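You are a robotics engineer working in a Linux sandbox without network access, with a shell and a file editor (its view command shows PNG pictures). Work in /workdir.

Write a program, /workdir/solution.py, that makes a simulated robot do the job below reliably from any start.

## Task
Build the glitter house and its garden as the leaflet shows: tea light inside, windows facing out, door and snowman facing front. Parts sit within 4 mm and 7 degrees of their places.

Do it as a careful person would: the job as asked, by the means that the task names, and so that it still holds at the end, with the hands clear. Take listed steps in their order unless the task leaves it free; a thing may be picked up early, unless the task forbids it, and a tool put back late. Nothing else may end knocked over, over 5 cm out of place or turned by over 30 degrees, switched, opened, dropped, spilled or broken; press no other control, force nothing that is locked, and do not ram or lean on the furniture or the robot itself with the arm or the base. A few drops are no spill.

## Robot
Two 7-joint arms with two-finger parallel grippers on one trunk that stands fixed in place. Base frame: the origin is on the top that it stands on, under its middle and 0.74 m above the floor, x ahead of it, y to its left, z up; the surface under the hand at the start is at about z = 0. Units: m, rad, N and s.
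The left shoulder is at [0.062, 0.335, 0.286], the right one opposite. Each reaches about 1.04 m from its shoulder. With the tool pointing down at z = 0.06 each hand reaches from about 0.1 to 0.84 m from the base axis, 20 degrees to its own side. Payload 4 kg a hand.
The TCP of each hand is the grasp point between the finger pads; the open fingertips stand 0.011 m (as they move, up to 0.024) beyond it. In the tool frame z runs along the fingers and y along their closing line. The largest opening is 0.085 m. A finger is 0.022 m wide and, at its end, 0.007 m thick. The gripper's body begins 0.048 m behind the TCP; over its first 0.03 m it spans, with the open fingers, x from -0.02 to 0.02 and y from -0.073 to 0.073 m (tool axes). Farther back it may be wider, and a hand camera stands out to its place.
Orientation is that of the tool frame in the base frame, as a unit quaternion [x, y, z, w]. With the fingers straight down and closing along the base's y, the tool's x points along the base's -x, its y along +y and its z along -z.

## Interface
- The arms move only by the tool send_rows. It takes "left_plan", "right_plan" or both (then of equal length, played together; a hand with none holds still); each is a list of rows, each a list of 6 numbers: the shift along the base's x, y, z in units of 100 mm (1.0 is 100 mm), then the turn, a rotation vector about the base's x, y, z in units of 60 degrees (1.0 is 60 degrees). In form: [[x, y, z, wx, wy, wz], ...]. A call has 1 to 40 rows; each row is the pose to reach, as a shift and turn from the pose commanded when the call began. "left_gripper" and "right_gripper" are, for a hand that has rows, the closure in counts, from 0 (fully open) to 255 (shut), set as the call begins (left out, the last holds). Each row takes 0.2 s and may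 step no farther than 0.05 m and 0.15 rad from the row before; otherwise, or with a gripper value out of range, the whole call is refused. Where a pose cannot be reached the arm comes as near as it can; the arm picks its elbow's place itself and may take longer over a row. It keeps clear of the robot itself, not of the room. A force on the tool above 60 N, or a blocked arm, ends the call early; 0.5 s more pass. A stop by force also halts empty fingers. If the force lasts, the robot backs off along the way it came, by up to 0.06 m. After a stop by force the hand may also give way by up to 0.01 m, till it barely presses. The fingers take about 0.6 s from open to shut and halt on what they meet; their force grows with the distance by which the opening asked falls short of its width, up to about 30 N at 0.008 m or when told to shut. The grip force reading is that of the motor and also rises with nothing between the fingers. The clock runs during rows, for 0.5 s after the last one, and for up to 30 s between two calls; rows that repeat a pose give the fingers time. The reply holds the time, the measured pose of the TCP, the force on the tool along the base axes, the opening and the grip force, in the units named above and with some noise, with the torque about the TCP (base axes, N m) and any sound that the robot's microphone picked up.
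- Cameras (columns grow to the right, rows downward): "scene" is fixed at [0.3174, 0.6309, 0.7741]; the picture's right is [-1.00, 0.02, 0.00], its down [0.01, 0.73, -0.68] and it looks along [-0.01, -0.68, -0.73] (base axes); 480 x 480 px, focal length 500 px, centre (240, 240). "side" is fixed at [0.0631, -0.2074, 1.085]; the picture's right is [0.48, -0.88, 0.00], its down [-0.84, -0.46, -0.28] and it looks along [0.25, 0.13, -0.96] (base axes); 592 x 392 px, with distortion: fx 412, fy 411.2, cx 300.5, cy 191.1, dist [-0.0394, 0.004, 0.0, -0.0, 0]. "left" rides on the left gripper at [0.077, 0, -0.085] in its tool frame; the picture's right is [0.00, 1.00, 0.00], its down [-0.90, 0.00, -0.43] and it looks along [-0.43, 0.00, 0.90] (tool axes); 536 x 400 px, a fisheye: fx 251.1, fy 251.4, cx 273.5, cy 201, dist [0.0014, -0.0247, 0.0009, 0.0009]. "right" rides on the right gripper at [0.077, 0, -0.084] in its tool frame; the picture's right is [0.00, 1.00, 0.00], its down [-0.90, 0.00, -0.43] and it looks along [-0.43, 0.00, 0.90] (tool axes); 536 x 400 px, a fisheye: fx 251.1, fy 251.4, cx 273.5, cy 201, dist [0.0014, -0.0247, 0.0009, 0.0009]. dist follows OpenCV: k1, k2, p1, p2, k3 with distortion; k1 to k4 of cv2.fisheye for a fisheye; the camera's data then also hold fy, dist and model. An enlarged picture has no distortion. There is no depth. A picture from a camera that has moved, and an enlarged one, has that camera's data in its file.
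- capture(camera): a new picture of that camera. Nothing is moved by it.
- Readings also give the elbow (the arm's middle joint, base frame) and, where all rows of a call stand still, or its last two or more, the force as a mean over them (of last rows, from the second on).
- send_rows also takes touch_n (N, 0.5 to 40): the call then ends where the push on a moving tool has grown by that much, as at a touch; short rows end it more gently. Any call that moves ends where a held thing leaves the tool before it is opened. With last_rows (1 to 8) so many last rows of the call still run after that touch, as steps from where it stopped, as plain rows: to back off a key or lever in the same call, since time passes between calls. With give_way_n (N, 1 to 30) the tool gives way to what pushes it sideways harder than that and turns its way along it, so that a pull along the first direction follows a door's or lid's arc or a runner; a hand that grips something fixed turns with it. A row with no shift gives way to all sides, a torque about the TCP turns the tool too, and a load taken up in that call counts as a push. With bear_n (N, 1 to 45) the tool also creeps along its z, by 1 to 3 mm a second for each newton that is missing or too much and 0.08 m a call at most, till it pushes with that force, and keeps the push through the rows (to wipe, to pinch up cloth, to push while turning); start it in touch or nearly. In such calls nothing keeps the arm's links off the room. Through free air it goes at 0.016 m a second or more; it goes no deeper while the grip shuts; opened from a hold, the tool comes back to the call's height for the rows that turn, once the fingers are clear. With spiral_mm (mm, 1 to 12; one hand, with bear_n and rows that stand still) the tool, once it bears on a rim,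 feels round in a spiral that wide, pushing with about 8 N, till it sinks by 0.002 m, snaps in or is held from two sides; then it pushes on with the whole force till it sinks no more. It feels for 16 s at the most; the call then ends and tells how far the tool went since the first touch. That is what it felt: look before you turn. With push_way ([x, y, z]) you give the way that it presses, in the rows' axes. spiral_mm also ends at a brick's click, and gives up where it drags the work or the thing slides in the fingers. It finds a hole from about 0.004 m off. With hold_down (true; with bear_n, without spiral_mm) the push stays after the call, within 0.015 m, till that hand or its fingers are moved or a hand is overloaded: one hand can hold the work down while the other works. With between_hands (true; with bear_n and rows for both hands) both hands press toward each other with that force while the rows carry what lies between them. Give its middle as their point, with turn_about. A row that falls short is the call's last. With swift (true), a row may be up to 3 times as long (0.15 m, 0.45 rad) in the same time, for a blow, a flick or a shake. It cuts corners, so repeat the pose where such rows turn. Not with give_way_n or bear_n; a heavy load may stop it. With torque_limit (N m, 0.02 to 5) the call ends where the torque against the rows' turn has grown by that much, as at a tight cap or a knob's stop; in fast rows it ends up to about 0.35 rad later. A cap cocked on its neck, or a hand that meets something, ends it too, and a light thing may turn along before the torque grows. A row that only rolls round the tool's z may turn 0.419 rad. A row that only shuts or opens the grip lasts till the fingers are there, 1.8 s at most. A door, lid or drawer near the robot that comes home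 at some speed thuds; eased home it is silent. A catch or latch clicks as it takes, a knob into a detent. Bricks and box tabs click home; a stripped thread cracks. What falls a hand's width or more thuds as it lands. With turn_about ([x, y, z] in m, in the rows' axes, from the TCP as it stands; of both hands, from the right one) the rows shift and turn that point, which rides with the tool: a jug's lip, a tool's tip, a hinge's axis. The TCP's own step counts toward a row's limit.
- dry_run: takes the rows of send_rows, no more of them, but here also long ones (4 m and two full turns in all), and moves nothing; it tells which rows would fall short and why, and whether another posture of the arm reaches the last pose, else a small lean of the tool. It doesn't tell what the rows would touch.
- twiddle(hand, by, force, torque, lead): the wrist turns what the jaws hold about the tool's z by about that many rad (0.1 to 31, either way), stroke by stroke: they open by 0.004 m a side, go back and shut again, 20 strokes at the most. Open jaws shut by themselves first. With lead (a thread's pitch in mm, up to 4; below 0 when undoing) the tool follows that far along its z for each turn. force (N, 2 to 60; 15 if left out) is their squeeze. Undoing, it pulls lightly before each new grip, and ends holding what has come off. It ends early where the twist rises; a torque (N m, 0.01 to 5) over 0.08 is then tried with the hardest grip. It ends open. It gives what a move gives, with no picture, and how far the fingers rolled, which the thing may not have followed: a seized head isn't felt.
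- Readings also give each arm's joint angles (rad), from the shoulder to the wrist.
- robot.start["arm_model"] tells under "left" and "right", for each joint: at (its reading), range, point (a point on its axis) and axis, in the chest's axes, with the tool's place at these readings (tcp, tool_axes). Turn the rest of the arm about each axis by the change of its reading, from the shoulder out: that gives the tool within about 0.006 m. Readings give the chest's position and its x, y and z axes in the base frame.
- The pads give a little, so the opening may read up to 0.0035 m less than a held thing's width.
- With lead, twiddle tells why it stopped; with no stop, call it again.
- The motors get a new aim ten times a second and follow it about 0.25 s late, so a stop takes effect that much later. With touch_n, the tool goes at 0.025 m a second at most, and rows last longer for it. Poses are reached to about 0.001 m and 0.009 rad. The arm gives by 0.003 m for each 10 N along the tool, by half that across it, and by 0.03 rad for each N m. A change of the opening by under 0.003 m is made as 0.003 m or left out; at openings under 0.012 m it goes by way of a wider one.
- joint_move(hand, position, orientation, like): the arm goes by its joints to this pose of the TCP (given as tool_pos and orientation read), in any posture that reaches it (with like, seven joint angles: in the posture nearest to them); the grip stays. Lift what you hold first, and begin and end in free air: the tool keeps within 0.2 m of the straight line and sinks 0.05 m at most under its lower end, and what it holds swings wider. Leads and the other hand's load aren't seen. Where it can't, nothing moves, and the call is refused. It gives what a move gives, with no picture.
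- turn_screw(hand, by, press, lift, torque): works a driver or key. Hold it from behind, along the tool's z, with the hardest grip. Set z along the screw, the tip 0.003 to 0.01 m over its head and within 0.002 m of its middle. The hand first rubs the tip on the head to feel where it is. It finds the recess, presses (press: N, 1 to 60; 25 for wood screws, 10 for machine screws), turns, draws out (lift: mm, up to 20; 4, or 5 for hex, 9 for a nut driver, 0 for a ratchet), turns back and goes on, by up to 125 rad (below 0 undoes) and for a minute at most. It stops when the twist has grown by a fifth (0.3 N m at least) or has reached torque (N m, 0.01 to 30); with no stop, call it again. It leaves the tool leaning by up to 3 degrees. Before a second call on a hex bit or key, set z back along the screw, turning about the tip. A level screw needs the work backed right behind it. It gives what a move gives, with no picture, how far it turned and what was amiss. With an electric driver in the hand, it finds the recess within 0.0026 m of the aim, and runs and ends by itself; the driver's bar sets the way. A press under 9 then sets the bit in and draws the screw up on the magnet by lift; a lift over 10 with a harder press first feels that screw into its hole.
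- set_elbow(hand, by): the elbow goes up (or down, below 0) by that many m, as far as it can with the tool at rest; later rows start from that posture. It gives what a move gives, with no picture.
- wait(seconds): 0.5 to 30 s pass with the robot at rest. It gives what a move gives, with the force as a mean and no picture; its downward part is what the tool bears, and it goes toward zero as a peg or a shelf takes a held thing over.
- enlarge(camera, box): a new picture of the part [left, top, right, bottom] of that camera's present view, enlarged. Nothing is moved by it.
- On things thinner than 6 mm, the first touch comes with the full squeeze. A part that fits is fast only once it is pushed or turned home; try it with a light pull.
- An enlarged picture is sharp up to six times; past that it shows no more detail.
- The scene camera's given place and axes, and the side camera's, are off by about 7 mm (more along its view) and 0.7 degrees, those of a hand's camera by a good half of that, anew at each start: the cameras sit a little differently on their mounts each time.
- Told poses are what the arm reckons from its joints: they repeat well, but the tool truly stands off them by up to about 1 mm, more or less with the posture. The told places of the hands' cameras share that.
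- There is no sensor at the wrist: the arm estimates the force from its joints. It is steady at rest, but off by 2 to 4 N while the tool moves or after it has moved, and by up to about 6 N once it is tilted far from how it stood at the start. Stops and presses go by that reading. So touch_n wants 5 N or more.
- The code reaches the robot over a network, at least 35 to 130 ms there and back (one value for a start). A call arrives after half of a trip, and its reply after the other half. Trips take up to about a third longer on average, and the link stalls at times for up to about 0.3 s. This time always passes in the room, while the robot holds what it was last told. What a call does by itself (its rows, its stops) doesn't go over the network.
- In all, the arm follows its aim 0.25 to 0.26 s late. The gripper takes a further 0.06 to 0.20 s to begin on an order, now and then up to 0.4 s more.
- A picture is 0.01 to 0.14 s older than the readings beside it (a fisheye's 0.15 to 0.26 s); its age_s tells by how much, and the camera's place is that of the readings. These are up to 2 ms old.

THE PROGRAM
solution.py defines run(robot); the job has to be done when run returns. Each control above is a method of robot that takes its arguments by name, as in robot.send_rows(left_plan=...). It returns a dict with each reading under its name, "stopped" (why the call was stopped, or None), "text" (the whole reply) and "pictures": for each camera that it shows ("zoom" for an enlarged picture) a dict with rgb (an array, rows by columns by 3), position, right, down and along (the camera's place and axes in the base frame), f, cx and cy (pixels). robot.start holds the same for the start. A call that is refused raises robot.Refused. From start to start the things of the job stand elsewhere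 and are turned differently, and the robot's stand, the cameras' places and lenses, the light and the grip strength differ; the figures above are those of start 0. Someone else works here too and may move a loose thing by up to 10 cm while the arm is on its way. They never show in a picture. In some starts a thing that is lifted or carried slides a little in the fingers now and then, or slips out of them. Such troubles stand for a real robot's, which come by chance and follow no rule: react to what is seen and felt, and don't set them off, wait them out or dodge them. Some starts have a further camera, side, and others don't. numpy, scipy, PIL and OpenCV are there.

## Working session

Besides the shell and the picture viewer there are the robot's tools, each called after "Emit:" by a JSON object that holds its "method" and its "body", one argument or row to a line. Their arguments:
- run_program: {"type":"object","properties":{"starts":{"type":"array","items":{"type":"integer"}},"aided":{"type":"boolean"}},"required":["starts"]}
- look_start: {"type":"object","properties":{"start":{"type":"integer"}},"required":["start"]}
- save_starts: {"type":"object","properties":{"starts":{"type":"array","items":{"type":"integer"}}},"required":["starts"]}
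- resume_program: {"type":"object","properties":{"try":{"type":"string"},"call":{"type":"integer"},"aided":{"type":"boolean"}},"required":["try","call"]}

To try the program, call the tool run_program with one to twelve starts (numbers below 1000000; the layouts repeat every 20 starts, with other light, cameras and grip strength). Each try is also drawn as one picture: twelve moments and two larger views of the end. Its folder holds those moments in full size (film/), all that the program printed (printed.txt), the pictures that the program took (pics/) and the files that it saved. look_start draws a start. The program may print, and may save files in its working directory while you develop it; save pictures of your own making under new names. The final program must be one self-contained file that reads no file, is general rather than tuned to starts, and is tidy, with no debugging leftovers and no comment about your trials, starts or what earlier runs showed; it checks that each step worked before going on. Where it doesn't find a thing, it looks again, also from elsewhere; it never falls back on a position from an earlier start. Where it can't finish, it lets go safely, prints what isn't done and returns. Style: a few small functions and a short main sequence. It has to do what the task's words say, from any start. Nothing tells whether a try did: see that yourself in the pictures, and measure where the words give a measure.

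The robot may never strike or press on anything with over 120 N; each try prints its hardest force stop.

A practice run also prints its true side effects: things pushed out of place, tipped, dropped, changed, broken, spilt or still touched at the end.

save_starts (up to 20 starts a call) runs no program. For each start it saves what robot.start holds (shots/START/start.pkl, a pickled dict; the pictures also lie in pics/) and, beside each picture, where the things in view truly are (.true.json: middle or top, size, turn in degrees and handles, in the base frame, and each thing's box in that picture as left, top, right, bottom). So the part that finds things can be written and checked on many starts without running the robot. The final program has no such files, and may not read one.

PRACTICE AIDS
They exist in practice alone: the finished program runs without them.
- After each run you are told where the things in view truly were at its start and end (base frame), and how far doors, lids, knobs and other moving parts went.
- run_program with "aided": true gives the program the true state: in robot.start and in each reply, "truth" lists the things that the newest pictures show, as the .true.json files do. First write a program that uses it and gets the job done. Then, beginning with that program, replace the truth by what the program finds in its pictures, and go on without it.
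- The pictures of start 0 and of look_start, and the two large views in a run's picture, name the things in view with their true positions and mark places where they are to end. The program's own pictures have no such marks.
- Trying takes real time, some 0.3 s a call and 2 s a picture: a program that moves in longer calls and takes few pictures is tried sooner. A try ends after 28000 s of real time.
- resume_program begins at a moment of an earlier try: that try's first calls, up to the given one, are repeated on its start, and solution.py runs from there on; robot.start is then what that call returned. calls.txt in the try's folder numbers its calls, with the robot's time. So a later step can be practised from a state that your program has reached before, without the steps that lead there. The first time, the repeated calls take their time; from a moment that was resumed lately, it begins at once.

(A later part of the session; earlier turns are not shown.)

Emit:
{"method": "run_program", "body": {
  "starts": [121,123,125,130,131,134,138,139],
  "aided": true
}}

```text
start 121: the program ran to its end; ended at 2124 s after 986 calls; force stops 0; side effects: none; picture: runs/027_start121/film.png
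truly, at the start (base frame, m): snowy base middle [0.318, -0.051, 0.013], turned -80.0 degrees; battery tea light middle [0.241, 0.166, 0.037], turned 134.0 degrees; door wall middle [0.324, 0.295, 0.066], turned -90.0 degrees; back wall middle [0.38, 0.295, 0.066], turned -90.0 degrees; side wall middle [0.328, 0.183, 0.042], turned -90.0 degrees; side wall middle [0.38, 0.183, 0.042], turned -90.0 degrees; house roof middle [0.373, -0.46, 0.049], turned 58.0 degrees; green tree half middle [0.193, -0.271, 0.057], turned -91.0 degrees; teal tree half middle [0.305, -0.274, 0.057], turned -91.0 degrees; green tree half middle [0.249, -0.272, 0.057], turned -91.0 degrees; teal tree half middle [0.361, -0.275, 0.057], turned -91.0 degrees; picket fence middle [0.213, 0.295, 0.029], turned -90.0 degrees; picket fence middle [0.268, 0.295, 0.029], turned -90.0 degrees; snowman body middle [0.064, -0.448, 0.025], turned -97.0 degrees; snowman head middle [0.428, -0.384, 0.012], turned 94.0 degrees; street lamp middle [0.2, -0.427, 0.053], turned -91.0 degrees
truly, at the end (base frame, m): snowy base middle [0.318, -0.051, 0.013], turned -80.0 degrees; battery tea light middle [0.349, -0.045, 0.04], turned -59.0 degrees; door wall middle [0.312, -0.052, 0.067], turned -80.0 degrees; back wall middle [0.41, 0.133, 0.016], turned -13.0 degrees; side wall middle [0.341, -0.003, 0.043], turned -170.0 degrees; side wall middle [0.356, -0.087, 0.043], turned -170.0 degrees; house roof middle [0.372, -0.46, 0.049], turned 58.0 degrees; green tree half middle [0.34, 0.055, 0.058], turned -81.0 degrees; teal tree half middle [0.34, 0.055, 0.058], turned 9.0 degrees; green tree half middle [0.368, -0.143, 0.058], turned -80.0 degrees; teal tree half middle [0.368, -0.143, 0.058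], turned -170.0 degrees; picket fence middle [0.262, -0.139, 0.03], turned -80.0 degrees; picket fence middle [0.235, 0.014, 0.03], turned -80.0 degrees; snowman body middle [0.275, 0.015, 0.034], turned 54.0 degrees; snowman head middle [0.09, -0.049, 0.012], turned 134.0 degrees; street lamp middle [0.301, -0.123, 0.054], turned -80.0 degrees
tea light: the held thing left the tool
back wall: the held thing left the tool
back wall: stopped in row 9 (right hand): the held thing left the tool; the commanded pose is now the measured one
GAVE UP back wall : there is no way to grip the back wall
right wall: the held thing left the tool
left teal tree half: the held thing left the tool
right teal tree half: the held thing left the tool
snowman body: the held thing left the tool
snowman head: the held thing left the tool
GAVE UP snowman head : there is no way to grip the snowman head

start 123: the program ran to its end; ended at 1773 s after 881 calls; force stops 0; side effects: none; picture: runs/027_start123/film.png
truly, at the start (base frame, m): snowy base middle [0.37, -0.002, 0.013], turned -91.0 degrees; battery tea light middle [0.279, 0.19, 0.037], turned -97.0 degrees; door wall middle [0.384, 0.344, 0.066], turned -91.0 degrees; back wall middle [0.44, 0.344, 0.066], turned -91.0 degrees; side wall middle [0.386, 0.232, 0.042], turned -91.0 degrees; side wall middle [0.438, 0.232, 0.042], turned -91.0 degrees; house roof middle [0.396, -0.37, 0.059], turned -132.0 degrees; green tree half middle [0.253, -0.227, 0.057], turned -90.0 degrees; teal tree half middle [0.365, -0.227, 0.057], turned -90.0 degrees; green tree half middle [0.309, -0.227, 0.057], turned -90.0 degrees; teal tree half middle [0.421, -0.227, 0.057], turned -90.0 degrees; picket fence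 middle [0.273, 0.346, 0.029], turned -91.0 degrees; picket fence middle [0.328, 0.345, 0.029], turned -91.0 degrees; snowman body middle [0.066, -0.192, 0.025], turned -136.0 degrees; snowman head middle [0.169, -0.153, 0.015], turned 36.0 degrees; street lamp middle [0.263, -0.383, 0.053], turned -90.0 degrees
truly, at the end (base frame, m): snowy base middle [0.37, -0.002, 0.013], turned -91.0 degrees; battery tea light middle [0.403, -0.003, 0.04], turned -31.0 degrees; door wall middle [0.364, -0.002, 0.067], turned -91.0 degrees; back wall middle [0.436, -0.003, 0.067], turned 89.0 degrees; side wall middle [0.403, 0.039, 0.043], turned 179.0 degrees; side wall middle [0.401, -0.045, 0.043], turned -1.0 degrees; house roof middle [0.403, -0.003, 0.115], turned -91.0 degrees; green tree half middle [0.412, 0.097, 0.058], turned -91.0 degrees; teal tree half middle [0.412, 0.097, 0.058], turned -2.0 degrees; green tree half middle [0.402, -0.103, 0.058], turned -91.0 degrees; teal tree half middle [0.402, -0.103, 0.058], turned -2.0 degrees; picket fence middle [0.299, -0.079, 0.03], turned -91.0 degrees; picket fence middle [0.302, 0.077, 0.03], turned -91.0 degrees; snowman body middle [0.341, 0.07, 0.034], turned -122.0 degrees; snowman head middle [0.341, 0.07, 0.064], turned -92.0 degrees; street lamp middle [0.341, -0.07, 0.054], turned 178.0 degrees
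roof: the held thing left the tool
left green tree half: the held thing left the tool
right teal tree half: the held thing left the tool
street lamp: the held thing left the tool
snowman body: the held thing left the tool

start 125: the program ran to its end; ended at 1591 s after 755 calls; force stops 0; side effects: none; picture: runs/027_start125/film.png
truly, at the start (base frame, m): snowy base middle [0.353, 0.016, 0.013], turned -99.0 degrees; battery tea light middle [0.283, 0.233, 0.037], turned 90.0 degrees; door wall middle [0.374, 0.345, 0.066], turned -90.0 degrees; back wall middle [0.43, 0.345, 0.066], turned -90.0 degrees; side wall middle [0.378, 0.233, 0.042], turned -90.0 degrees; side wall middle [0.43, 0.233, 0.042], turned -90.0 degrees; house roof middle [0.429, -0.421, 0.049], turned -56.0 degrees; green tree half middle [0.253, -0.227, 0.057], turned -90.0 degrees; teal tree half middle [0.365, -0.227, 0.057], turned -90.0 degrees; green tree half middle [0.309, -0.227, 0.057], turned -90.0 degrees; teal tree half middle [0.421, -0.227, 0.057], turned -90.0 degrees; picket fence middle [0.263, 0.345, 0.029], turned -90.0 degrees; picket fence middle [0.318, 0.345, 0.029], turned -90.0 degrees; snowman body middle [0.479, -0.235, 0.015], turned -84.0 degrees; snowman head middle [0.182, -0.188, 0.015], turned -5.0 degrees; street lamp middle [0.263, -0.383, 0.053], turned -90.0 degrees
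truly, at the end (base frame, m): snowy base middle [0.353, 0.016, 0.013], turned -99.0 degrees; battery tea light middle [0.384, 0.011, 0.04], turned 136.0 degrees; door wall middle [0.347, 0.016, 0.067], turned -99.0 degrees; back wall middle [0.418, 0.006, 0.067], turned 81.0 degrees; side wall middle [0.356, 0.196, 0.021], turned -131.0 degrees; side wall middle [0.378, -0.031, 0.043], turned -9.0 degrees; house roof middle [0.384, 0.011, 0.115], turned -99.0 degrees; green tree half middle [0.408, 0.108, 0.058], turned -99.0 degrees; teal tree half middle [0.408, 0.108, 0.058], turned 171.0 degrees; green tree half middle [0.371, -0.088, 0.058], turned -99.0 degrees; teal tree half middle [0.371, -0.088, 0.058], turned -9.0 degrees; picket fence middle [0.271, -0.051, 0.03], turned -99.0 degrees; picket fence middle [0.295, 0.103, 0.03], turned -99.0 degrees; snowman body middle [0.334, 0.091, 0.034], turned -147.0 degrees; snowman head middle [0.334, 0.091, 0.064], turned -98.0 degrees; street lamp middle [0.315, -0.047, 0.054], turned -10.0 degrees
door wall: the held thing left the tool
left wall: the held thing left the tool
GAVE UP left wall : there is no way to grip the left wall
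roof: the held thing left the tool
left green tree half: the held thing left the tool
right green tree half: the held thing left the tool
right teal tree half: the held thing left the tool
snowman head: the held thing left the tool

start 130: the program ran to its end; ended at 2609 s after 1196 calls; force stops 0; side effects: none; picture: runs/027_start130/film.png
truly, at the start (base frame, m): snowy base middle [0.32, -0.021, 0.013], turned -89.0 degrees; battery tea light middle [0.305, 0.159, 0.019], turned 4.0 degrees; door wall middle [0.373, 0.354, 0.066], turned -85.0 degrees; back wall middle [0.428, 0.359, 0.066], turned -85.0 degrees; side wall middle [0.386, 0.242, 0.042], turned -85.0 degrees; side wall middle [0.438, 0.247, 0.042], turned -85.0 degrees; house roof middle [0.419, -0.406, 0.049], turned -101.0 degrees; green tree half middle [0.253, -0.227, 0.057], turned -90.0 degrees; teal tree half middle [0.365, -0.227, 0.057], turned -90.0 degrees; green tree half middle [0.309, -0.227, 0.057], turned -90.0 degrees; teal tree half middle [0.421, -0.227, 0.057], turned -90.0 degrees; picket fence middle [0.262, 0.344, 0.029], turned -85.0 degrees; picket fence middle [0.317, 0.349, 0.029], turned -85.0 degrees; snowman body middle [0.176, -0.41, 0.025], turned 115.0 degrees; snowman head middle [0.491, -0.281, 0.012], turned -98.0 degrees; street lamp middle [0.263, -0.383, 0.053], turned -90.0 degrees
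truly, at the end (base frame, m): snowy base middle [0.32, -0.022, 0.013], turned -89.0 degrees; battery tea light middle [0.352, -0.022, 0.04], turned -6.0 degrees; door wall middle [0.316, -0.02, 0.073], turned -89.0 degrees; back wall middle [0.385, -0.021, 0.067], turned 91.0 degrees; side wall middle [0.352, 0.021, 0.043], turned -180.0 degrees; side wall middle [0.353, -0.064, 0.043], turned 1.0 degrees; house roof middle [0.358, -0.019, 0.121], turned -92.0 degrees; green tree half middle [0.29, -0.271, 0.02], turned -138.0 degrees; teal tree half middle [0.365, -0.227, 0.057], turned -90.0 degrees; green tree half middle [0.356, -0.141, 0.06], turned -89.0 degrees; teal tree half middle [0.421, -0.227, 0.057], turned -90.0 degrees; picket fence middle [0.534, 0.492, 0.029], turned 122.0 degrees; picket fence middle [0.488, 0.463, 0.029], turned 122.0 degrees; snowman body middle [0.289, 0.05, 0.034], turned -58.0 degrees; snowman head middle [0.289, 0.05, 0.064], turned -88.0 degrees; street lamp middle [0.284, -0.383, 0.065], turned -90.0 degrees
right wall: the held thing left the tool
roof: the held thing left the tool
roof: it catches on its way in
roof: it catches on its way in
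GAVE UP roof : the roof is nowhere to be seen
GAVE UP left green tree half : there is no way to grip the left green tree half
right green tree half: the held thing left the tool
GAVE UP right green tree half : there is no way to grip the right green tree half
street lamp: the held thing left the tool
GAVE UP street lamp : the street lamp is nowhere to be seen
snowman head: the held thing left the tool
GAVE UP left fence : the wall rack is nowhere to be seen
GAVE UP right fence : the wall rack is nowhere to be seen

start 131: the program ran to its end; ended at 1945 s after 907 calls; force stops 0; side effects: none; picture: runs/027_start131/film.png
truly, at the start (base frame, m): snowy base middle [0.368, 0.1, 0.013], turned -78.0 degrees; battery tea light middle [0.25, 0.348, 0.037], turned 132.0 degrees; door wall middle [0.377, 0.447, 0.066], turned -92.0 degrees; back wall middle [0.433, 0.446, 0.066], turned -92.0 degrees; side wall middle [0.378, 0.335, 0.042], turned -92.0 degrees; side wall middle [0.43, 0.334, 0.042], turned -92.0 degrees; house roof middle [0.424, -0.235, 0.059], turned -66.0 degrees; green tree half middle [0.245, -0.126, 0.057], turned -90.0 degrees; teal tree half middle [0.357, -0.125, 0.057], turned -90.0 degrees; green tree half middle [0.301, -0.125, 0.057], turned -90.0 degrees; teal tree half middle [0.413, -0.124, 0.057], turned -90.0 degrees; picket fence middle [0.266, 0.451, 0.029], turned -92.0 degrees; picket fence middle [0.321, 0.449, 0.029], turned -92.0 degrees; snowman body middle [0.111, -0.245, 0.025], turned 65.0 degrees; snowman head middle [0.311, -0.363, 0.015], turned -24.0 degrees; street lamp middle [0.257, -0.281, 0.053], turned -90.0 degrees
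truly, at the end (base frame, m): snowy base middle [0.368, 0.1, 0.013], turned -78.0 degrees; battery tea light middle [0.399, 0.106, 0.04], turned 168.0 degrees; door wall middle [0.362, 0.099, 0.067], turned -78.0 degrees; back wall middle [0.433, 0.113, 0.067], turned 102.0 degrees; side wall middle [0.39, 0.148, 0.043], turned -168.0 degrees; side wall middle [0.408, 0.064, 0.043], turned 12.0 degrees; house roof middle [0.399, 0.106, 0.115], turned -79.0 degrees; green tree half middle [0.387, 0.206, 0.058], turned 101.0 degrees; teal tree half middle [0.387, 0.206, 0.058], turned -168.0 degrees; green tree half middle [0.422, 0.009, 0.058], turned -78.0 degrees; teal tree half middle [0.422, 0.009, 0.058], turned 12.0 degrees; picket fence middle [0.315, 0.009, 0.03], turned 102.0 degrees; picket fence middle [0.284, 0.162, 0.03], turned 102.0 degrees; snowman body middle [0.324, 0.164, 0.034], turned -119.0 degrees; snowman head middle [0.324, 0.164, 0.064], turned -82.0 degrees; street lamp middle [0.271, -0.234, 0.065], turned -89.0 degrees
left wall: the held thing left the tool
left green tree half: the held thing left the tool
right teal tree half: the held thing left the tool
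street lamp: the held thing left the tool
GAVE UP street lamp : the street lamp is nowhere to be seen
snowman body: the held thing left the tool
left fence: the held thing left the tool

start 134: the program ran to its end; ended at 2412 s after 974 calls; force stops 0; side effects: none; picture: runs/027_start134/film.png
truly, at the start (base frame, m): snowy base middle [0.25, -0.081, 0.013], turned -84.0 degrees; battery tea light middle [0.231, 0.146, 0.037], turned 10.0 degrees; door wall middle [0.324, 0.245, 0.066], turned -90.0 degrees; back wall middle [0.38, 0.245, 0.066], turned -90.0 degrees; side wall middle [0.328, 0.133, 0.042], turned -90.0 degrees; side wall middle [0.38, 0.133, 0.042], turned -90.0 degrees; house roof middle [0.446, -0.391, 0.049], turned 92.0 degrees; green tree half middle [0.203, -0.327, 0.057], turned -90.0 degrees; teal tree half middle [0.315, -0.327, 0.057], turned -90.0 degrees; green tree half middle [0.259, -0.327, 0.057], turned -90.0 degrees; teal tree half middle [0.371, -0.327, 0.057], turned -90.0 degrees; picket fence middle [0.213, 0.245, 0.029], turned -90.0 degrees; picket fence middle [0.268, 0.245, 0.029], turned -90.0 degrees; snowman body middle [0.286, -0.557, 0.025], turned -141.0 degrees; snowman head middle [0.067, -0.411, 0.015], turned 43.0 degrees; street lamp middle [0.213, -0.483, 0.053], turned -90.0 degrees
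truly, at the end (base frame, m): snowy base middle [0.25, -0.08, 0.013], turned -84.0 degrees; battery tea light middle [0.282, -0.077, 0.04], turned 49.0 degrees; door wall middle [0.244, -0.079, 0.073], turned -84.0 degrees; back wall middle [0.318, -0.074, 0.067], turned 96.0 degrees; side wall middle [0.277, -0.035, 0.043], turned -174.0 degrees; side wall middle [0.13, 0.079, 0.002], turned 153.0 degrees; house roof middle [0.447, -0.391, 0.049], turned 91.0 degrees; green tree half middle [0.279, 0.023, 0.058], turned -84.0 degrees; teal tree half middle [0.279, 0.023, 0.058], turned -174.0 degrees; green tree half middle [0.295, -0.177, 0.058], turned -85.0 degrees; teal tree half middle [0.295, -0.176, 0.058], turned 6.0 degrees; picket fence middle [0.189, -0.165, 0.03], turned -84.0 degrees; picket fence middle [0.172, -0.01, 0.03], turned -84.0 degrees; snowman body middle [0.212, -0.012, 0.034], turned -75.0 degrees; snowman head middle [0.067, 0.008, 0.012], turned 42.0 degrees; street lamp middle [0.273, -0.14, 0.029], turned -73.0 degrees
tea light: the held thing left the tool
back wall: the held thing left the tool
door wall: the held thing left the tool
GAVE UP door wall : the door wall is nowhere to be seen
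left wall: the held thing left the tool
right wall: the held thing left the tool
GAVE UP right wall : there is no way to grip the right wall
right green tree half: the held thing left the tool
left teal tree half: the held thing left the tool
right teal tree half: the held thing left the tool
street lamp: the held thing left the tool
GAVE UP street lamp : the street lamp is nowhere to be seen
snowman body: the held thing left the tool
snowman head: the held thing left the tool
GAVE UP snowman head : there is no way to grip the snowman head
left fence: the held thing left the tool

start 138: the program ran to its end; ended at 2035 s after 1000 calls; force stops 0; side effects: none; picture: runs/027_start138/film.png
truly, at the start (base frame, m): snowy base middle [0.25, 0.081, 0.013], turned -92.0 degrees; battery tea light middle [0.259, 0.237, 0.013], turned -19.0 degrees; door wall middle [0.324, 0.452, 0.066], turned -87.0 degrees; back wall middle [0.38, 0.455, 0.066], turned -87.0 degrees; side wall middle [0.333, 0.34, 0.042], turned -87.0 degrees; side wall middle [0.385, 0.343, 0.042], turned -87.0 degrees; house roof middle [0.444, -0.234, 0.049], turned 92.0 degrees; green tree half middle [0.203, -0.127, 0.057], turned -90.0 degrees; teal tree half middle [0.315, -0.127, 0.057], turned -90.0 degrees; green tree half middle [0.259, -0.127, 0.057], turned -90.0 degrees; teal tree half middle [0.371, -0.127, 0.057], turned -90.0 degrees; picket fence middle [0.213, 0.447, 0.029], turned -87.0 degrees; picket fence middle [0.268, 0.449, 0.029], turned -87.0 degrees; snowman body middle [0.247, -0.348, 0.025], turned 36.0 degrees; snowman head middle [0.162, -0.328, 0.015], turned -5.0 degrees; street lamp middle [0.213, -0.283, 0.053], turned -90.0 degrees
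truly, at the end (base frame, m): snowy base middle [0.25, 0.08, 0.013], turned -92.0 degrees; battery tea light middle [0.282, 0.079, 0.04], turned -43.0 degrees; door wall middle [0.244, 0.08, 0.067], turned -92.0 degrees; back wall middle [0.398, 0.255, 0.012], turned -168.0 degrees; side wall middle [0.283, 0.122, 0.043], turned 178.0 degrees; side wall middle [0.281, 0.037, 0.043], turned -2.0 degrees; house roof middle [0.444, -0.234, 0.049], turned 92.0 degrees; green tree half middle [0.293, 0.179, 0.058], turned -92.0 degrees; teal tree half middle [0.293, 0.179, 0.058], turned -2.0 degrees; green tree half middle [0.281, -0.021, 0.058], turned -92.0 degrees; teal tree half middle [0.281, -0.021, 0.058], turned -2.0 degrees; picket fence middle [0.178, 0.004, 0.03], turned 88.0 degrees; picket fence middle [0.204, 0.253, 0.002], turned -176.0 degrees; snowman body middle [0.223, 0.153, 0.034], turned -163.0 degrees; snowman head middle [0.223, 0.153, 0.064], turned -95.0 degrees; street lamp middle [0.22, 0.013, 0.054], turned -91.0 degrees
back wall: the held thing left the tool
GAVE UP back wall : there is no way to grip the back wall
door wall: the held thing left the tool
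right wall: the held thing left the tool
right green tree half: the held thing left the tool
right green tree half: it catches on its way in
street lamp: the held thing left the tool
snowman body: the held thing left the tool
left fence: the held thing left the tool
GAVE UP left fence : there is no way to grip the left fence

start 139: the program ran to its end; ended at 2086 s after 933 calls; force stops 0; side effects: none; picture: runs/027_start139/film.png
truly, at the start (base frame, m): snowy base middle [0.255, -0.006, 0.013], turned -100.0 degrees; battery tea light middle [0.166, 0.198, 0.037], turned -161.0 degrees; door wall middle [0.274, 0.345, 0.066], turned -90.0 degrees; back wall middle [0.33, 0.345, 0.066], turned -90.0 degrees; side wall middle [0.278, 0.233, 0.042], turned -90.0 degrees; side wall middle [0.33, 0.233, 0.042], turned -90.0 degrees; house roof middle [0.272, -0.433, 0.051], turned -172.0 degrees; green tree half middle [0.154, -0.226, 0.057], turned -87.0 degrees; teal tree half middle [0.266, -0.221, 0.057], turned -87.0 degrees; green tree half middle [0.21, -0.223, 0.057], turned -87.0 degrees; teal tree half middle [0.322, -0.218, 0.057], turned -87.0 degrees; picket fence middle [0.163, 0.345, 0.029], turned -90.0 degrees; picket fence middle [0.218, 0.345, 0.029], turned -90.0 degrees; snowman body middle [0.1, 0.046, 0.025], turned 114.0 degrees; snowman head middle [0.167, -0.443, 0.015], turned -7.0 degrees; street lamp middle [0.171, -0.381, 0.053], turned -87.0 degrees
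truly, at the end (base frame, m): snowy base middle [0.255, -0.006, 0.013], turned -100.0 degrees; battery tea light middle [0.287, -0.012, 0.04], turned -38.0 degrees; door wall middle [0.249, -0.005, 0.067], turned -100.0 degrees; back wall middle [0.32, -0.017, 0.067], turned 80.0 degrees; side wall middle [0.294, 0.03, 0.043], turned 170.0 degrees; side wall middle [0.279, -0.054, 0.043], turned -10.0 degrees; house roof middle [0.287, -0.012, 0.115], turned -100.0 degrees; green tree half middle [0.312, 0.085, 0.058], turned -100.0 degrees; teal tree half middle [0.312, 0.085, 0.058], turned -10.0 degrees; green tree half middle [0.272, -0.11, 0.058], turned -100.0 degrees; teal tree half middle [0.203, -0.155, 0.013], turned 97.0 degrees; picket fence middle [0.173, -0.071, 0.03], turned -100.0 degrees; picket fence middle [0.2, 0.082, 0.03], turned -100.0 degrees; snowman body middle [0.239, 0.07, 0.034], turned -100.0 degrees; snowman head middle [0.239, 0.07, 0.064], turned -100.0 degrees; street lamp middle [0.216, -0.068, 0.054], turned 171.0 degrees
tea light: the held thing left the tool
door wall: the held thing left the tool
left wall: the held thing left the tool
right wall: the held thing left the tool
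roof: the held thing left the tool
right teal tree half: the held thing left the tool
GAVE UP right teal tree half : there is no way to grip the right teal tree half
street lamp: the held thing left the tool
snowman head: the held thing left the tool
```

```bash
cd /workdir/dev; export OMP_NUM_THREADS=1; cat /tmp/fakeall.txt | tail -3; cat /tmp/moved.txt | cut -c1-250; sed -i "s/def cases(pattern='026_\*')/def cases(pattern=__import__('os').environ.get('RUNS','027_*'))/" drops.py; python3 drops.py GRIP; grep -h END ../runs/027_*/log.txt
```

```text
python3.13: can't open file '/workdir/dev/dev/fake.py': [Errno 2] No such file or directory
python3.13: can't open file '/workdir/dev/dev/fake.py': [Errno 2] No such file or directory
[(('body', 'direct'), 14), (('body', 'hand'), 1), (('body', 'table'), 5), (('head', 'NONE'), 3), (('head', 'direct'), 10), (('head', 'table'), 6), (('light', 'direct'), 17), (('light', 'table'), 3), (('roof', 'direct'), 20)]
(0, 'head') room 15 trunk tilt 85 at [ 133. -302.   12.] t54
(14, 'head') room 10 trunk tilt 85 at [   5. -378.   13.] t134
(19, 'head') room 6 tray tilt 85 at [ 225. -475.   14.] t100
Counter({'ok': 41, 'GRIP': 10, 'SEE': 5})
121 23 back wall ([446.0, 226.0, 28.0], -11.0, 90) from [382. 200.  20.]
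121 29 back wall ([413.0, 134.0, 27.0], -17.0, 90) from [433. 171.  20.]
121 147 snowman head ([90.0, -49.0, 12.0], 134.0, 82) from [262.   7.  20.]
125 33 left wall ([356.0, 196.0, 21.0], -130.0, 91) from [383. 164.  20.]
130 122 right green tree half ([290.0, -271.0, 20.0], -138.0, 90) from [ 356. -123.   20.]
134 65 right wall ([346.0, 6.0, 14.0], 6.0, 90) from [309. -56.  20.]
134 131 snowman head ([67.0, 8.0, 12.0], 42.0, 82) from [ 154. -143.   20.]
138 18 back wall ([397.0, 256.0, 12.0], -167.0, 100) from [357. 324.  20.]
138 158 left fence ([204.0, 253.0, 2.0], -176.0, 90) from [198. 292.  20.]
139 81 right teal tree half ([203.0, -156.0, 13.0], 97.0, 97) from [ 276. -122.   20.]
 986 2123.6 END real 3679 cpu 652
 881 1773.4 END real 3024 cpu 431
 755 1591.3 END real 2694 cpu 431
1196 2608.5 END real 4254 cpu 1011
 907 1945.5 END real 3391 cpu 591
 974 2412.2 END real 4131 cpu 1062
1000 2035.2 END real 3616 cpu 546
 933 2085.7 END real 3539 cpu 652
```

View /workdir/pics/t.png

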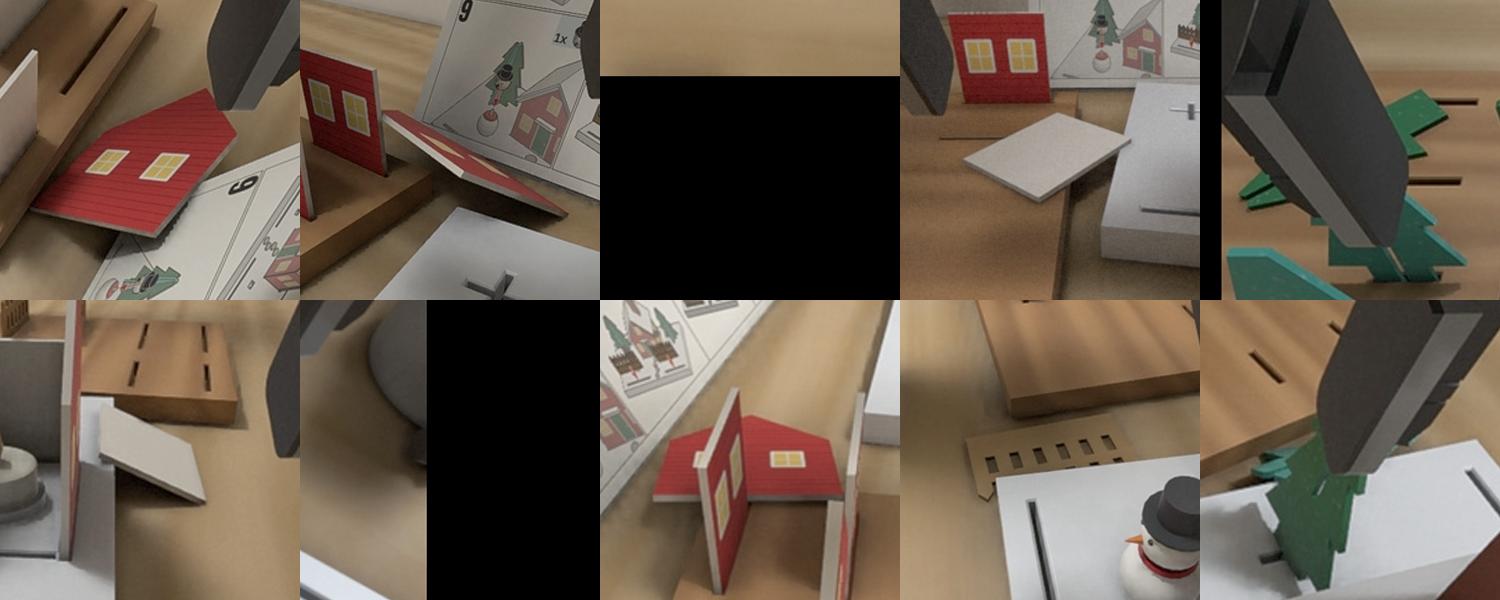

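```bash
cd /workdir; cat dev/lg.sh; grep -n "DROPPED\|PRINT\|install\|choose\|find_again\|stopped\|SHORT\|thud" runs/027_start130/log.txt | cut -c1-170 | sed -n 8,90p
```

```text
# dev/lg.sh RUN from-pattern count : compact log excerpt
grep -m1 -A${3:-20} -- "$2" runs/$1/log.txt | sed -e 's/, /,/g' -e 's/-0\.0\b/0/g' -e 's/\b0\.0\b/0/g' -e 's/send_rows //' -e 's/measure //' -e 's/  */ /g' -e 's/; the commanded pose.*//' -e 's/stopped in row/row/' | cut -c1-${4:-230}
90: 217  406.2 install left wall DONE
91: 222  413.9 choose right wall left on base lean 0/0 grip [0.0, 0.0, 51.0]
95: 234  432.7 DROPPED [436.3, 247.7, 176.3]
97: 234  432.7 PRINT right wall: the held thing left the tool
102: 250  486.7 find_again right wall
103: 253  497.0 choose right wall left on base lean 0/0 grip [0.0, 0.0, 51.0]
114: 281  548.4 find_again base
115: 284  554.4 choose right wall left on base lean 1/0 grip [0.0, 0.0, 51.0]
130: 309  588.9 install right wall DONE
131: 314  597.6 choose roof right on base lean 5/15 grip [21.0, 8.0, 65.0]
137: 332  629.1 DROPPED [360.8, -38.8, 183.3]
140: 333  631.5 PRINT roof: the held thing left the tool
142: 337  636.7 choose roof right on base lean 15/15 grip [21.0, 8.0, 65.0]
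149: 353  661.3   SHORT [ 0.  -0.1  4.5] 0.3 [ 21.  37. -50.  96.  39.  75.   8.] 13
153: 357  664.7   SHORT [-0.8 -0.3 -5.3] 0.2 [ 20.  37. -51.  96.  38.  75.   9.] 3
156: 363  670.9   SHORT [-0.2 -0.3  4.2] 0.7 [ 25.  37. -47.  97.  41.  76.   4.] 12
160: 367  674.3   SHORT [-0.5 -0.4 -4.6] 0.4 [ 26.  36. -47.  97.  41.  76.   3.] 3
163: 373  680.1   SHORT [0.7 0.5 3.9] 1.1 [ 30.  37. -46.  98.  44.  78.  -1.] 12
167: 377  683.5   SHORT [-0.7 -0.3 -4.7] 0.5 [ 31.  36. -45.  98.  44.  78.  -2.] 3
170: 383  689.5   SHORT [-0.1  0.5  4.5] 0.8 [ 34.  37. -44.  98.  45.  79.  -4.] 13
174: 387  692.8   SHORT [-0.3 -0.4 -3.9] 0.5 [ 34.  37. -43.  98.  46.  79.  -4.] 3
177: 393  698.5   SHORT [-0.   0.1  4.7] 0.9 [ 36.  39. -43.  96.  47.  83.  -5.] 12
181: 397  701.9   SHORT [ 0.4 -0.9 -4. ] 0.6 [ 37.  39. -42.  96.  47.  84.  -6.] 3
184: 398  704.2 PRINT roof: it catches on its way in
187: 402  718.6 choose roof right on base lean 31/32 grip [27.0, 6.0, 86.0]
191: 414  733.1   SHORT [-0.3  0.2  4.2] 0.5 [ 38.  41. -42.  93.  46.  86.  -4.] 13
195: 418  736.6   SHORT [-0.8 -0.3 -4.1] 0.3 [ 38.  41. -42.  93.  46.  87.  -4.] 3
198: 424  742.4   SHORT [0.1 0.3 4.8] 0.6 [ 41.  43. -39.  91.  47.  89.  -6.] 12
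202: 428  745.8   SHORT [-1.  -0.4 -3.6] 0.5 [ 42.  42. -39.  92.  47.  90.  -6.] 3
205: 434  751.3   SHORT [-0.2  0.8  4.4] 0.6 [ 44.  45. -38.  89.  47.  93.  -7.] 11
209: 438  754.8   SHORT [ 0.2 -0.7 -4. ] 0.4 [ 44.  44. -38.  90.  47.  93.  -8.] 3
212: 444  760.4   SHORT [-0.4  0.5  5. ] 0.5 [ 46.  46. -36.  88.  47.  95.  -8.] 11
216: 448  763.9   SHORT [-0.1 -0.7 -4. ] 0.4 [ 46.  45. -36.  88.  47.  95.  -8.] 3
219: 454  769.7   SHORT [-0.2  0.4  5.4] 1.0 [ 48.  49. -36.  84.  47.  99.  -8.] 12
223: 458  773.1   SHORT [-0.1 -0.7 -3.7] 0.5 [ 48.  48. -36.  85.  48.  99.  -9.] 3
226: 459  776.1 PRINT roof: it catches on its way in
228: 463  780.7 choose roof right on base lean 45/45 grip [23.0, 5.0, 87.0]
232: 475  799.6   SHORT [ 0.1 -0.3  4.5] 0.9 [ 48.  50. -35.  81.  46. 102.  -5.] 12
236: 479  803.0   SHORT [-0.3 -0.5 -3.9] 0.7 [ 48.  50. -34.  81.  46. 102.  -6.] 3
239: 485  808.5   SHORT [0.1 0.3 4.7] 0.9 [ 50.  53. -32.  78.  46. 105.  -6.] 11
243: 489  811.9   SHORT [-0.3 -0.2 -4.1] 0.4 [ 50.  52. -32.  79.  46. 105.  -6.] 3
246: 495  818.1   send_rows right gap 0.0 9.9 F [1.7, 2.7, 9.3] z 180.6 stopped in row 11 (right hand): the force on the tool changed by as much as was asked; the command
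249: 497  820.5   send_rows right gap 0.5 0.1 F [1.8, 2.7, 0.5] z 194.1 stopped in row 4 (right hand): the held thing left the tool; the commanded pose is now the measure
273: 597 1158.4 find_again RAISED Trouble the roof is nowhere to be seen
274: 597 1158.4 PRINT GAVE UP roof : the roof is nowhere to be seen
275: 600 1169.9 choose left green tree half left on base lean 0/0 grip [0.0, 0.0, 73.0]
282: 624 1218.2 find_again tree rack
291: 655 1328.5 find_again left green tree half
293: 658 1341.8 choose left green tree half NONE
294: 658 1341.8 PRINT GAVE UP left green tree half : there is no way to grip the left green tree half
295: 659 1341.8 choose right green tree half right on base lean 15/15 grip [0.0, 0.0, 75.0]
299: 671 1372.4 DROPPED [355.8, -119.1, 178.0]
301: 671 1372.4 PRINT right green tree half: the held thing left the tool
316: 755 1603.2 find_again right green tree half
317: 757 1613.4 choose right green tree half NONE
318: 757 1613.4 PRINT GAVE UP right green tree half : there is no way to grip the right green tree half
319: 758 1613.4 choose street lamp right on base lean 15/15 grip [0.0, 0.0, 81.0]
323: 768 1646.2   send_rows right gap 28.8 0.0 F [0.6, 1.2, -1.6] z 204.3  ['heard: thud']
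324: 769 1647.8 DROPPED [287.3, -383.6, 204.3]
326: 769 1647.8 PRINT street lamp: the held thing left the tool
347: 862 1956.0 find_again RAISED Trouble the street lamp is nowhere to be seen
348: 862 1956.0 PRINT GAVE UP street lamp : the street lamp is nowhere to be seen
350: 865 1973.0 choose snowman body right on base lean 30/30 grip [0.0, -0.0, 31.0]
363: 892 2019.5 install snowman body DONE
364: 899 2033.7 choose snowman head right on table lean 26/60 grip [4.0, -4.0, 19.0]
376: 931 2095.8 choose snowman head right on snowman body lean 0/0 grip [0.0, -0.0, 31.0]
380: 942 2114.0 DROPPED [184.7, 98.2, 127.3]
382: 942 2114.0 PRINT snowman head: the held thing left the tool
387: 959 2163.9 find_again snowman head
388: 962 2178.2 choose snowman head right on snowman body lean 0/0 grip [0.0, 0.0, 31.0]
401: 988 2211.7 install snowman head DONE
402: 993 2219.7 choose left fence left on base lean 0/0 grip [-36.0, 0.0, 30.0]
426:1093 2410.6 find_again RAISED Trouble the wall rack is nowhere to be seen
427:1093 2410.6 PRINT GAVE UP left fence : the wall rack is nowhere to be seen
428:1096 2420.1 choose right fence left on base lean 0/0 grip [0.0, 0.0, 30.0]
451:1193 2598.5 find_again RAISED Trouble the wall rack is nowhere to be seen
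452:1193 2598.5 PRINT GAVE UP right fence : the wall rack is nowhere to be seen
```

View /workdir/runs/027_start130/film.png

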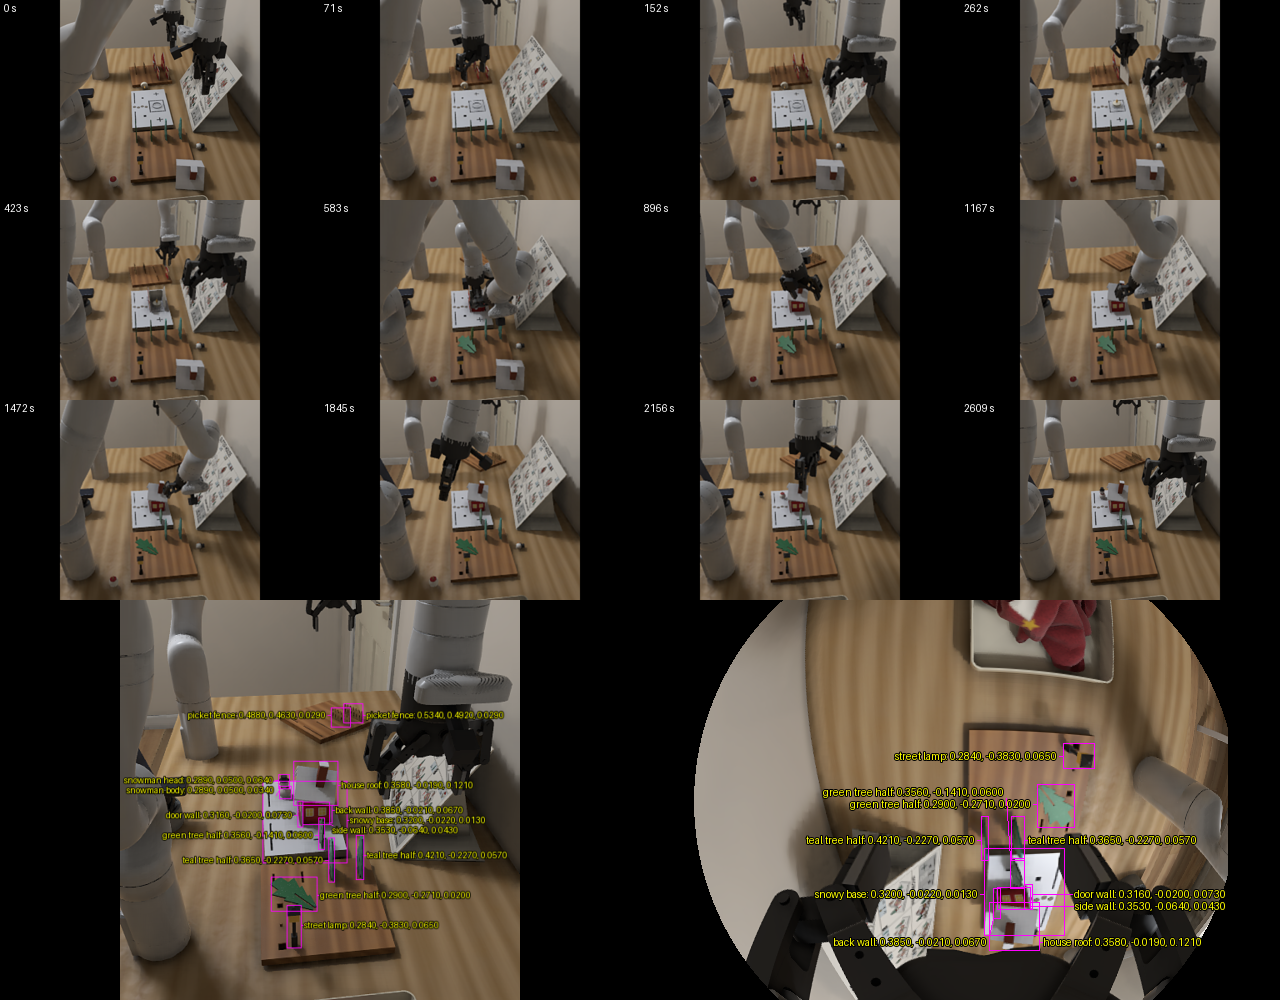

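```bash
cd /workdir; bash dev/lg.sh 027_start130 "DROPPED \[436.3" 24 200; bash dev/lg.sh 027_start130 "choose roof right on base lean 15/15" 14 200
```

```text
 234 432.7 DROPPED [436.3,247.7,176.3]
 234 432.7 place RAISED Trouble the held thing left the tool
 234 432.7 PRINT right wall: the held thing left the tool
 235 434.1 left gap 0 29.9 F [-0.6,1.1,-2.1] z 176.3 
 242 449.4 spot #37 right wall 0.48 [435.4,250.2,5.3,0.9,1.2,-84.4]
 246 471.4 fit_closely #38 examine right wall 0.98 1v True col 0.96 [435.2,248.9,5.1,0.3,-0.6,-84.3] true[1.2,-0.1,0.9] y-85.0/-84 t1/0.6
 250 486.7 fit_closely #39 examine right wall 0.98 2v True col 0.86 [435.5,248.7,5.7,0.4,-0.5,-84.4] true[0.9,0.2,0.3] y-85.0/-84 t1/0.6
 250 486.7 find_again right wall
 253 497.0 choose right wall left on base lean 0/0 grip [0,0,51.0]
 257 505.1 #40 check wall rack 0.71 | right wall 0.76 d[-0.9,-1.0,0.1,-0.2,0,1.0] true[1.2,0.6,-0.6] y-85.0/-83 t1/0.2
 260 509.9 left gap 3.2 31.9 F [0.3,0.4,-1.5] z 70.7 
 261 511.4 pick right wall
 264 516.4 #41 check base 0.33 d[1.1,0.5,0,0,0,0.1] true[0.4,1.2,-0.7] y-89.0/-89 t0/0.2
 264 516.4 #41 check!WIDE base 0.32 d[1.1,0.5,0,0,0,0.1] true[0.4,1.2,-0.7] y-89.0/-89 t0/0.2
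 264 516.4 place RAISED Lost base
 265 518.1 left gap 3.2 31.2 F [-2.1,0.6,-1.5] z 219.8 
 274 534.1 spot #42 base 0.46 [320.6,-22.3,0,0,0,-88.7]
 277 539.0 fit_closely #43 examine base 0.86 1v True col 0.89 [321.4,-21.7,0,0,0,-88.9] true[-1.4,-0.3,0.1] y-89.0/-89 t0/0
 281 548.4 fit_closely #44 examine base 0.8 2v True col 0.80 [319.9,-21.2,0,0,0,-88.9] true[0.1,-0.8,0.1] y-89.0/-89 t0/0
 281 548.4 find_again base
 284 554.4 choose right wall left on base lean 1/0 grip [0,0,51.0]
 287 560.2 #45 check base 0.75 d[1.4,-1.1,0,0,0,0] true[1.2,0.7,0.1] y-89.0/-89 t0/0
 292 566.3 #46 base 0.77 true[1.0,-0.1,-0.2] | right wall 0.96 d[-4.6,0,-0.6,0,4.5,0] true[0.5,0.3,0.3] y1.0/1 t4/4.4 seat[-5.0,-0.4,109.5,0,4.4,0.1]
 295 568.7 #47 base 0.77 true[1.3,-0.1,-0.2] | right wall 0.97 d[-0.5,0,0.1,0,0,0] true[1.6,0.1,0.5] y1.0/1 t0/0.3 seat[-0.4,-0.4,86.2,-0.1,0.3,0.1]
 296 573.8 left gap 2.8 31.2 F [-0.1,0.8,0.5] z 90.4 
 337 636.7 choose roof right on base lean 15/15 grip [21.0,8.0,65.0]
 340 638.5 #55 check base 0.75 d[0.4,0.5,0,0,0,0] true[-0.7,1.2,-0.6] y-89.0/-89 t0/0
 346 650.2 #56 base 0.84 true[0,0.8,-0.3] | roof 0.27 d[0,0.6,1.0,-0.4,2.6,-0.2] true[-2.7,7.7,-22.8] y-91.0/-89 t4/2.6 seat[0.8,1.4,39.7,-0.4,2.6,-0.3]
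 346 650.2 SLID roof [-3.1,-3.7,-22.3,-3.2,-3.4,-1.8]
 346 650.2 #56 base 0.91 true[-0.1,0.6,-0.4] | roof 0.91 d[-0.2,0,0.1,0,0,0.1] true[-0.3,0.4,0.5] y-91.0/-91 t4/4.6 seat[-2.2,-2.9,16.3,-3.1,-3.2,-1.9]
 349 655.3 #57 base 0.92 true[0.9,0.2,-0.1] | roof 0.93 d[-1.3,-0.5,0,-0.4,1.0,0.3] true[-0.8,0.4,0.5] y-89.0/-89 t1/1.1 seat[-1.8,-0.6,15.5,-0.4,1.2,0.2]
 352 657.2 #58 base 0.93 true[0.2,0.4,-0.2] | roof 0.93 d[-1.6,-1.3,0.4,-0.6,0.9,0.3] true[0.3,0.6,0.1] y-89.0/-89 t1/0.8 seat[-1.5,-0.5,14.8,-0.5,0.8,0.3]
 353 661.3 SHORT [ 0. -0.1 4.5] 0.3 [ 21. 37. -50. 96. 39. 75. 8.] 13
 353 661.3 right gap 20.5 36.8 F [2.8,0.8,12.5] z 178.8 
 354 662.7 right gap 20.5 36.9 F [2.9,1.1,11.9] z 178.6 
 356 662.7 #59 base 0.92 true[-0.2,0.6,-0.1] | roof 0.95 d[-3.3,-6.0,2.6,-4.4,2.6,0.5] true[0.2,0.5,0.6] y-89.0/-88 t5/5.0 seat[-2.8,-6.5,6.6,-4.5,2.3,0.5]
 357 664.7 SHORT [-0.8 -0.3 -5.3] 0.2 [ 20. 37. -51. 96. 38. 75. 9.] 3
 359 664.7 #60 base 0.92 true[-0.1,0.4,-0.1] | roof 0.94 d[-0.4,-0.3,0.3,-0.2,0.2,0.1] true[0.1,0,0.3] y-89.0/-88 t6/5.5 seat[-3.6,-7.4,12.0,-4.7,3.1,0.6]
 362 666.9 #61 base 0.92 true[-0.1,0.6,-0.2] | roof 0.94 d[-0.2,-0.2,0.2,-0.1,0.1,-0.2] true[0.2,0.8,-0.1] y-89.0/-89 t1/0.3 seat[-1.1,0.9,15.0,0.3,0.3,-0.1]
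 363 670.9 SHORT [-0.2 -0.3 4.2] 0.7 [ 25. 37. -47. 97. 41. 76. 4.] 12
```

```bash
cd /workdir; for a in "130 street.lamp" "131 street.lamp" "134 street.lamp" "134 door.wall" "130 roof"; do set -- $a; echo "== $a"; awk "/PRINT $2: .*left the tool/{f=1} f" runs/027_start$1/log.txt | grep "spot #[0-9]* $2\|examine $2" | head -7 | sed -e 's/, /,/g' -e 's/fit_closely //' | cut -c13-170; done
```

```text
== 130 street.lamp
spot #132 street lamp 0.37 [282.5,-382.7,17.7,0.7,1.2,-1.6]
#133 examine street lamp 0.74 1v True col 0.67 [283.1,-384.0,18.5,0.4,0.6,1.1] true[0.4,1.3,-0.1] y-90.0/1 t1/0.7
#134 examine street lamp 0.66 2v False col 0.61 [282.9,-383.9,19.1,0.1,0.7,0.4] true[0.5,1.0,-0.7] y-90.0/0 t1/0.7
spot #134 street lamp -0.01 [220.4,-483.7,-1.4,85.5,-22.6,-25.5]
#135 examine street lamp 0.05 1v False col 0.01 [168.8,-493.0,70.9,-42.3,139.4,-43.5] true[88.2,126.9,28.0] y-90.0/-140 t1/136.8
#136 examine street lamp 0.12 2v False col 0.13 [154.8,-539.6,43.4,91.2,90.2,56.2] true[88.3,154.8,44.0] y-90.0/91 t1/118.8
spot #136 street lamp -0.08 [214.9,-488.2,52.8,-84.1,-130.2,84.2]
== 131 street.lamp
spot #96 street lamp 0.19 [272.5,-235.0,17.7,0.4,-0.9,104.8]
#97 examine street lamp 0.67 1v False col 0.67 [273.1,-234.7,18.1,0.0,0.2,-88.2] true[-2.2,0.8,0.3] y-89.0/-88 t1/0.2
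#98 examine street lamp 0.64 2v False col 0.52 [272.5,-235.0,17.7,0.6,-0.1,1.6] true[-1.5,1.5,0.7] y-89.0/2 t1/0.6
spot #98 street lamp 0.27 [114.9,-309.6,61.4,128.3,31.1,13.4]
#99 examine street lamp 0.27 1v False col 0.77 [155.8,-343.1,48.4,89.4,-86.4,-51.9] true[156.7,111.4,37.6] y-89.0/-87 t1/116.8
#100 examine street lamp 0.13 2v False col 0.33 [159.9,-348.0,53.7,-30.2,-104.5,9.6] true[154.7,107.1,26.2] y-89.0/118 t1/108.6
spot #100 street lamp 0.12 [112.5,-397.2,8.1,-60.3,16.9,-49.9]
== 134 street.lamp
spot #106 street lamp 0.29 [227.9,-152.8,24.4,-71.4,55.4,-56.5]
#107 examine street lamp 0.62 1v False col 0.63 [230.2,-155.1,23.5,56.0,78.3,86.0] true[-1.1,0.1,1.2] y-73.0/109 t87/84.6
#108 examine street lamp 0.65 2v False col 0.57 [228.4,-153.5,25.6,58.6,78.8,83.9] true[0.1,-0.2,0.8] y-73.0/107 t87/86.7
spot #108 street lamp 0.38 [315.6,-133.8,25.1,-86.3,-33.2,24.0]
#109 examine street lamp 0.51 1v False col 0.83 [250.9,-75.1,39.0,92.3,31.8,32.2] true[-8.0,-29.6,-5.3] y-73.0/40 t87/95.9
#110 examine street lamp 0.59 2v False col 0.00 [255.8,-146.2,6.4,37.1,103.3,122.6] true[-5.9,-33.9,16.8] y-73.0/151 t87/82.8
spot #110 street lamp 0.17 [256.6,-65.1,78.4,130.3,37.5,15.0]
== 134 door.wall
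spot #38 door wall 0.27 [249.8,-88.6,15.5,-4.6,-10.3,-86.7]
#39 examine door wall 0.94 1v False col 0.21 [250.2,-87.3,13.3,-7.2,-7.4,-84.1] true[-1.7,-1.0,0.9] y-84.0/-84 t10/9.4
#40 examine door wall 0.92 2v False col 0.24 [249.9,-87.4,13.0,-6.7,-7.6,-83.8] true[-0.8,-0.6,1.3] y-84.0/-84 t10/9.2
spot #40 door wall -0.06 [442.4,-214.6,13.7,84.5,-56.1,-87.3]
#41 examine door wall 0.55 1v False col 0.56 [400.0,-165.4,74.8,135.1,14.1,-10.4] true[-151.6,125.2,43.3] y-84.0/7 t10/135.4
#42 examine door wall 0.29 2v False col 0.51 [425.6,-228.4,23.9,62.4,-80.5,-68.8] true[-123.0,141.6,56.6] y-84.0/-98 t10/93.4
spot #42 door wall -0.04 [384.2,-172.9,32.9,5.6,-16.0,-1.4]
== 130 roof
spot #97 roof 0.21 [370.5,-3.5,59.7,32.5,15.8,-52.0]
#98 examine roof 0.6 1v False col 0.80 [323.4,-14.6,103.4,9.0,123.6,7.0] true[1.1,-5.5,40.0] y-92.0/164 t11/123.7
#99 examine roof 0.36 2v False col 0.84 [365.1,3.5,92.1,103.3,78.6,-58.9] true[1.1,11.8,48.6] y-92.0/72 t11/119.1
spot #99 roof 0.32 [506.4,-183.0,77.1,108.1,-127.4,-61.8]
#100 examine roof 0.29 1v False col 0.55 [474.8,-148.2,69.2,148.1,47.8,48.2] true[-141.5,133.2,83.5] y-92.0/43 t11/141.7
#101 examine roof 0.44 2v False col 0.56 [508.2,-126.9,72.5,112.3,81.5,-48.3] true[-143.8,138.3,74.3] y-92.0/69 t11/129.7
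spot #101 roof -0.14 [476.9,-98.8,55.2,86.1,1.4,-8.1]
```

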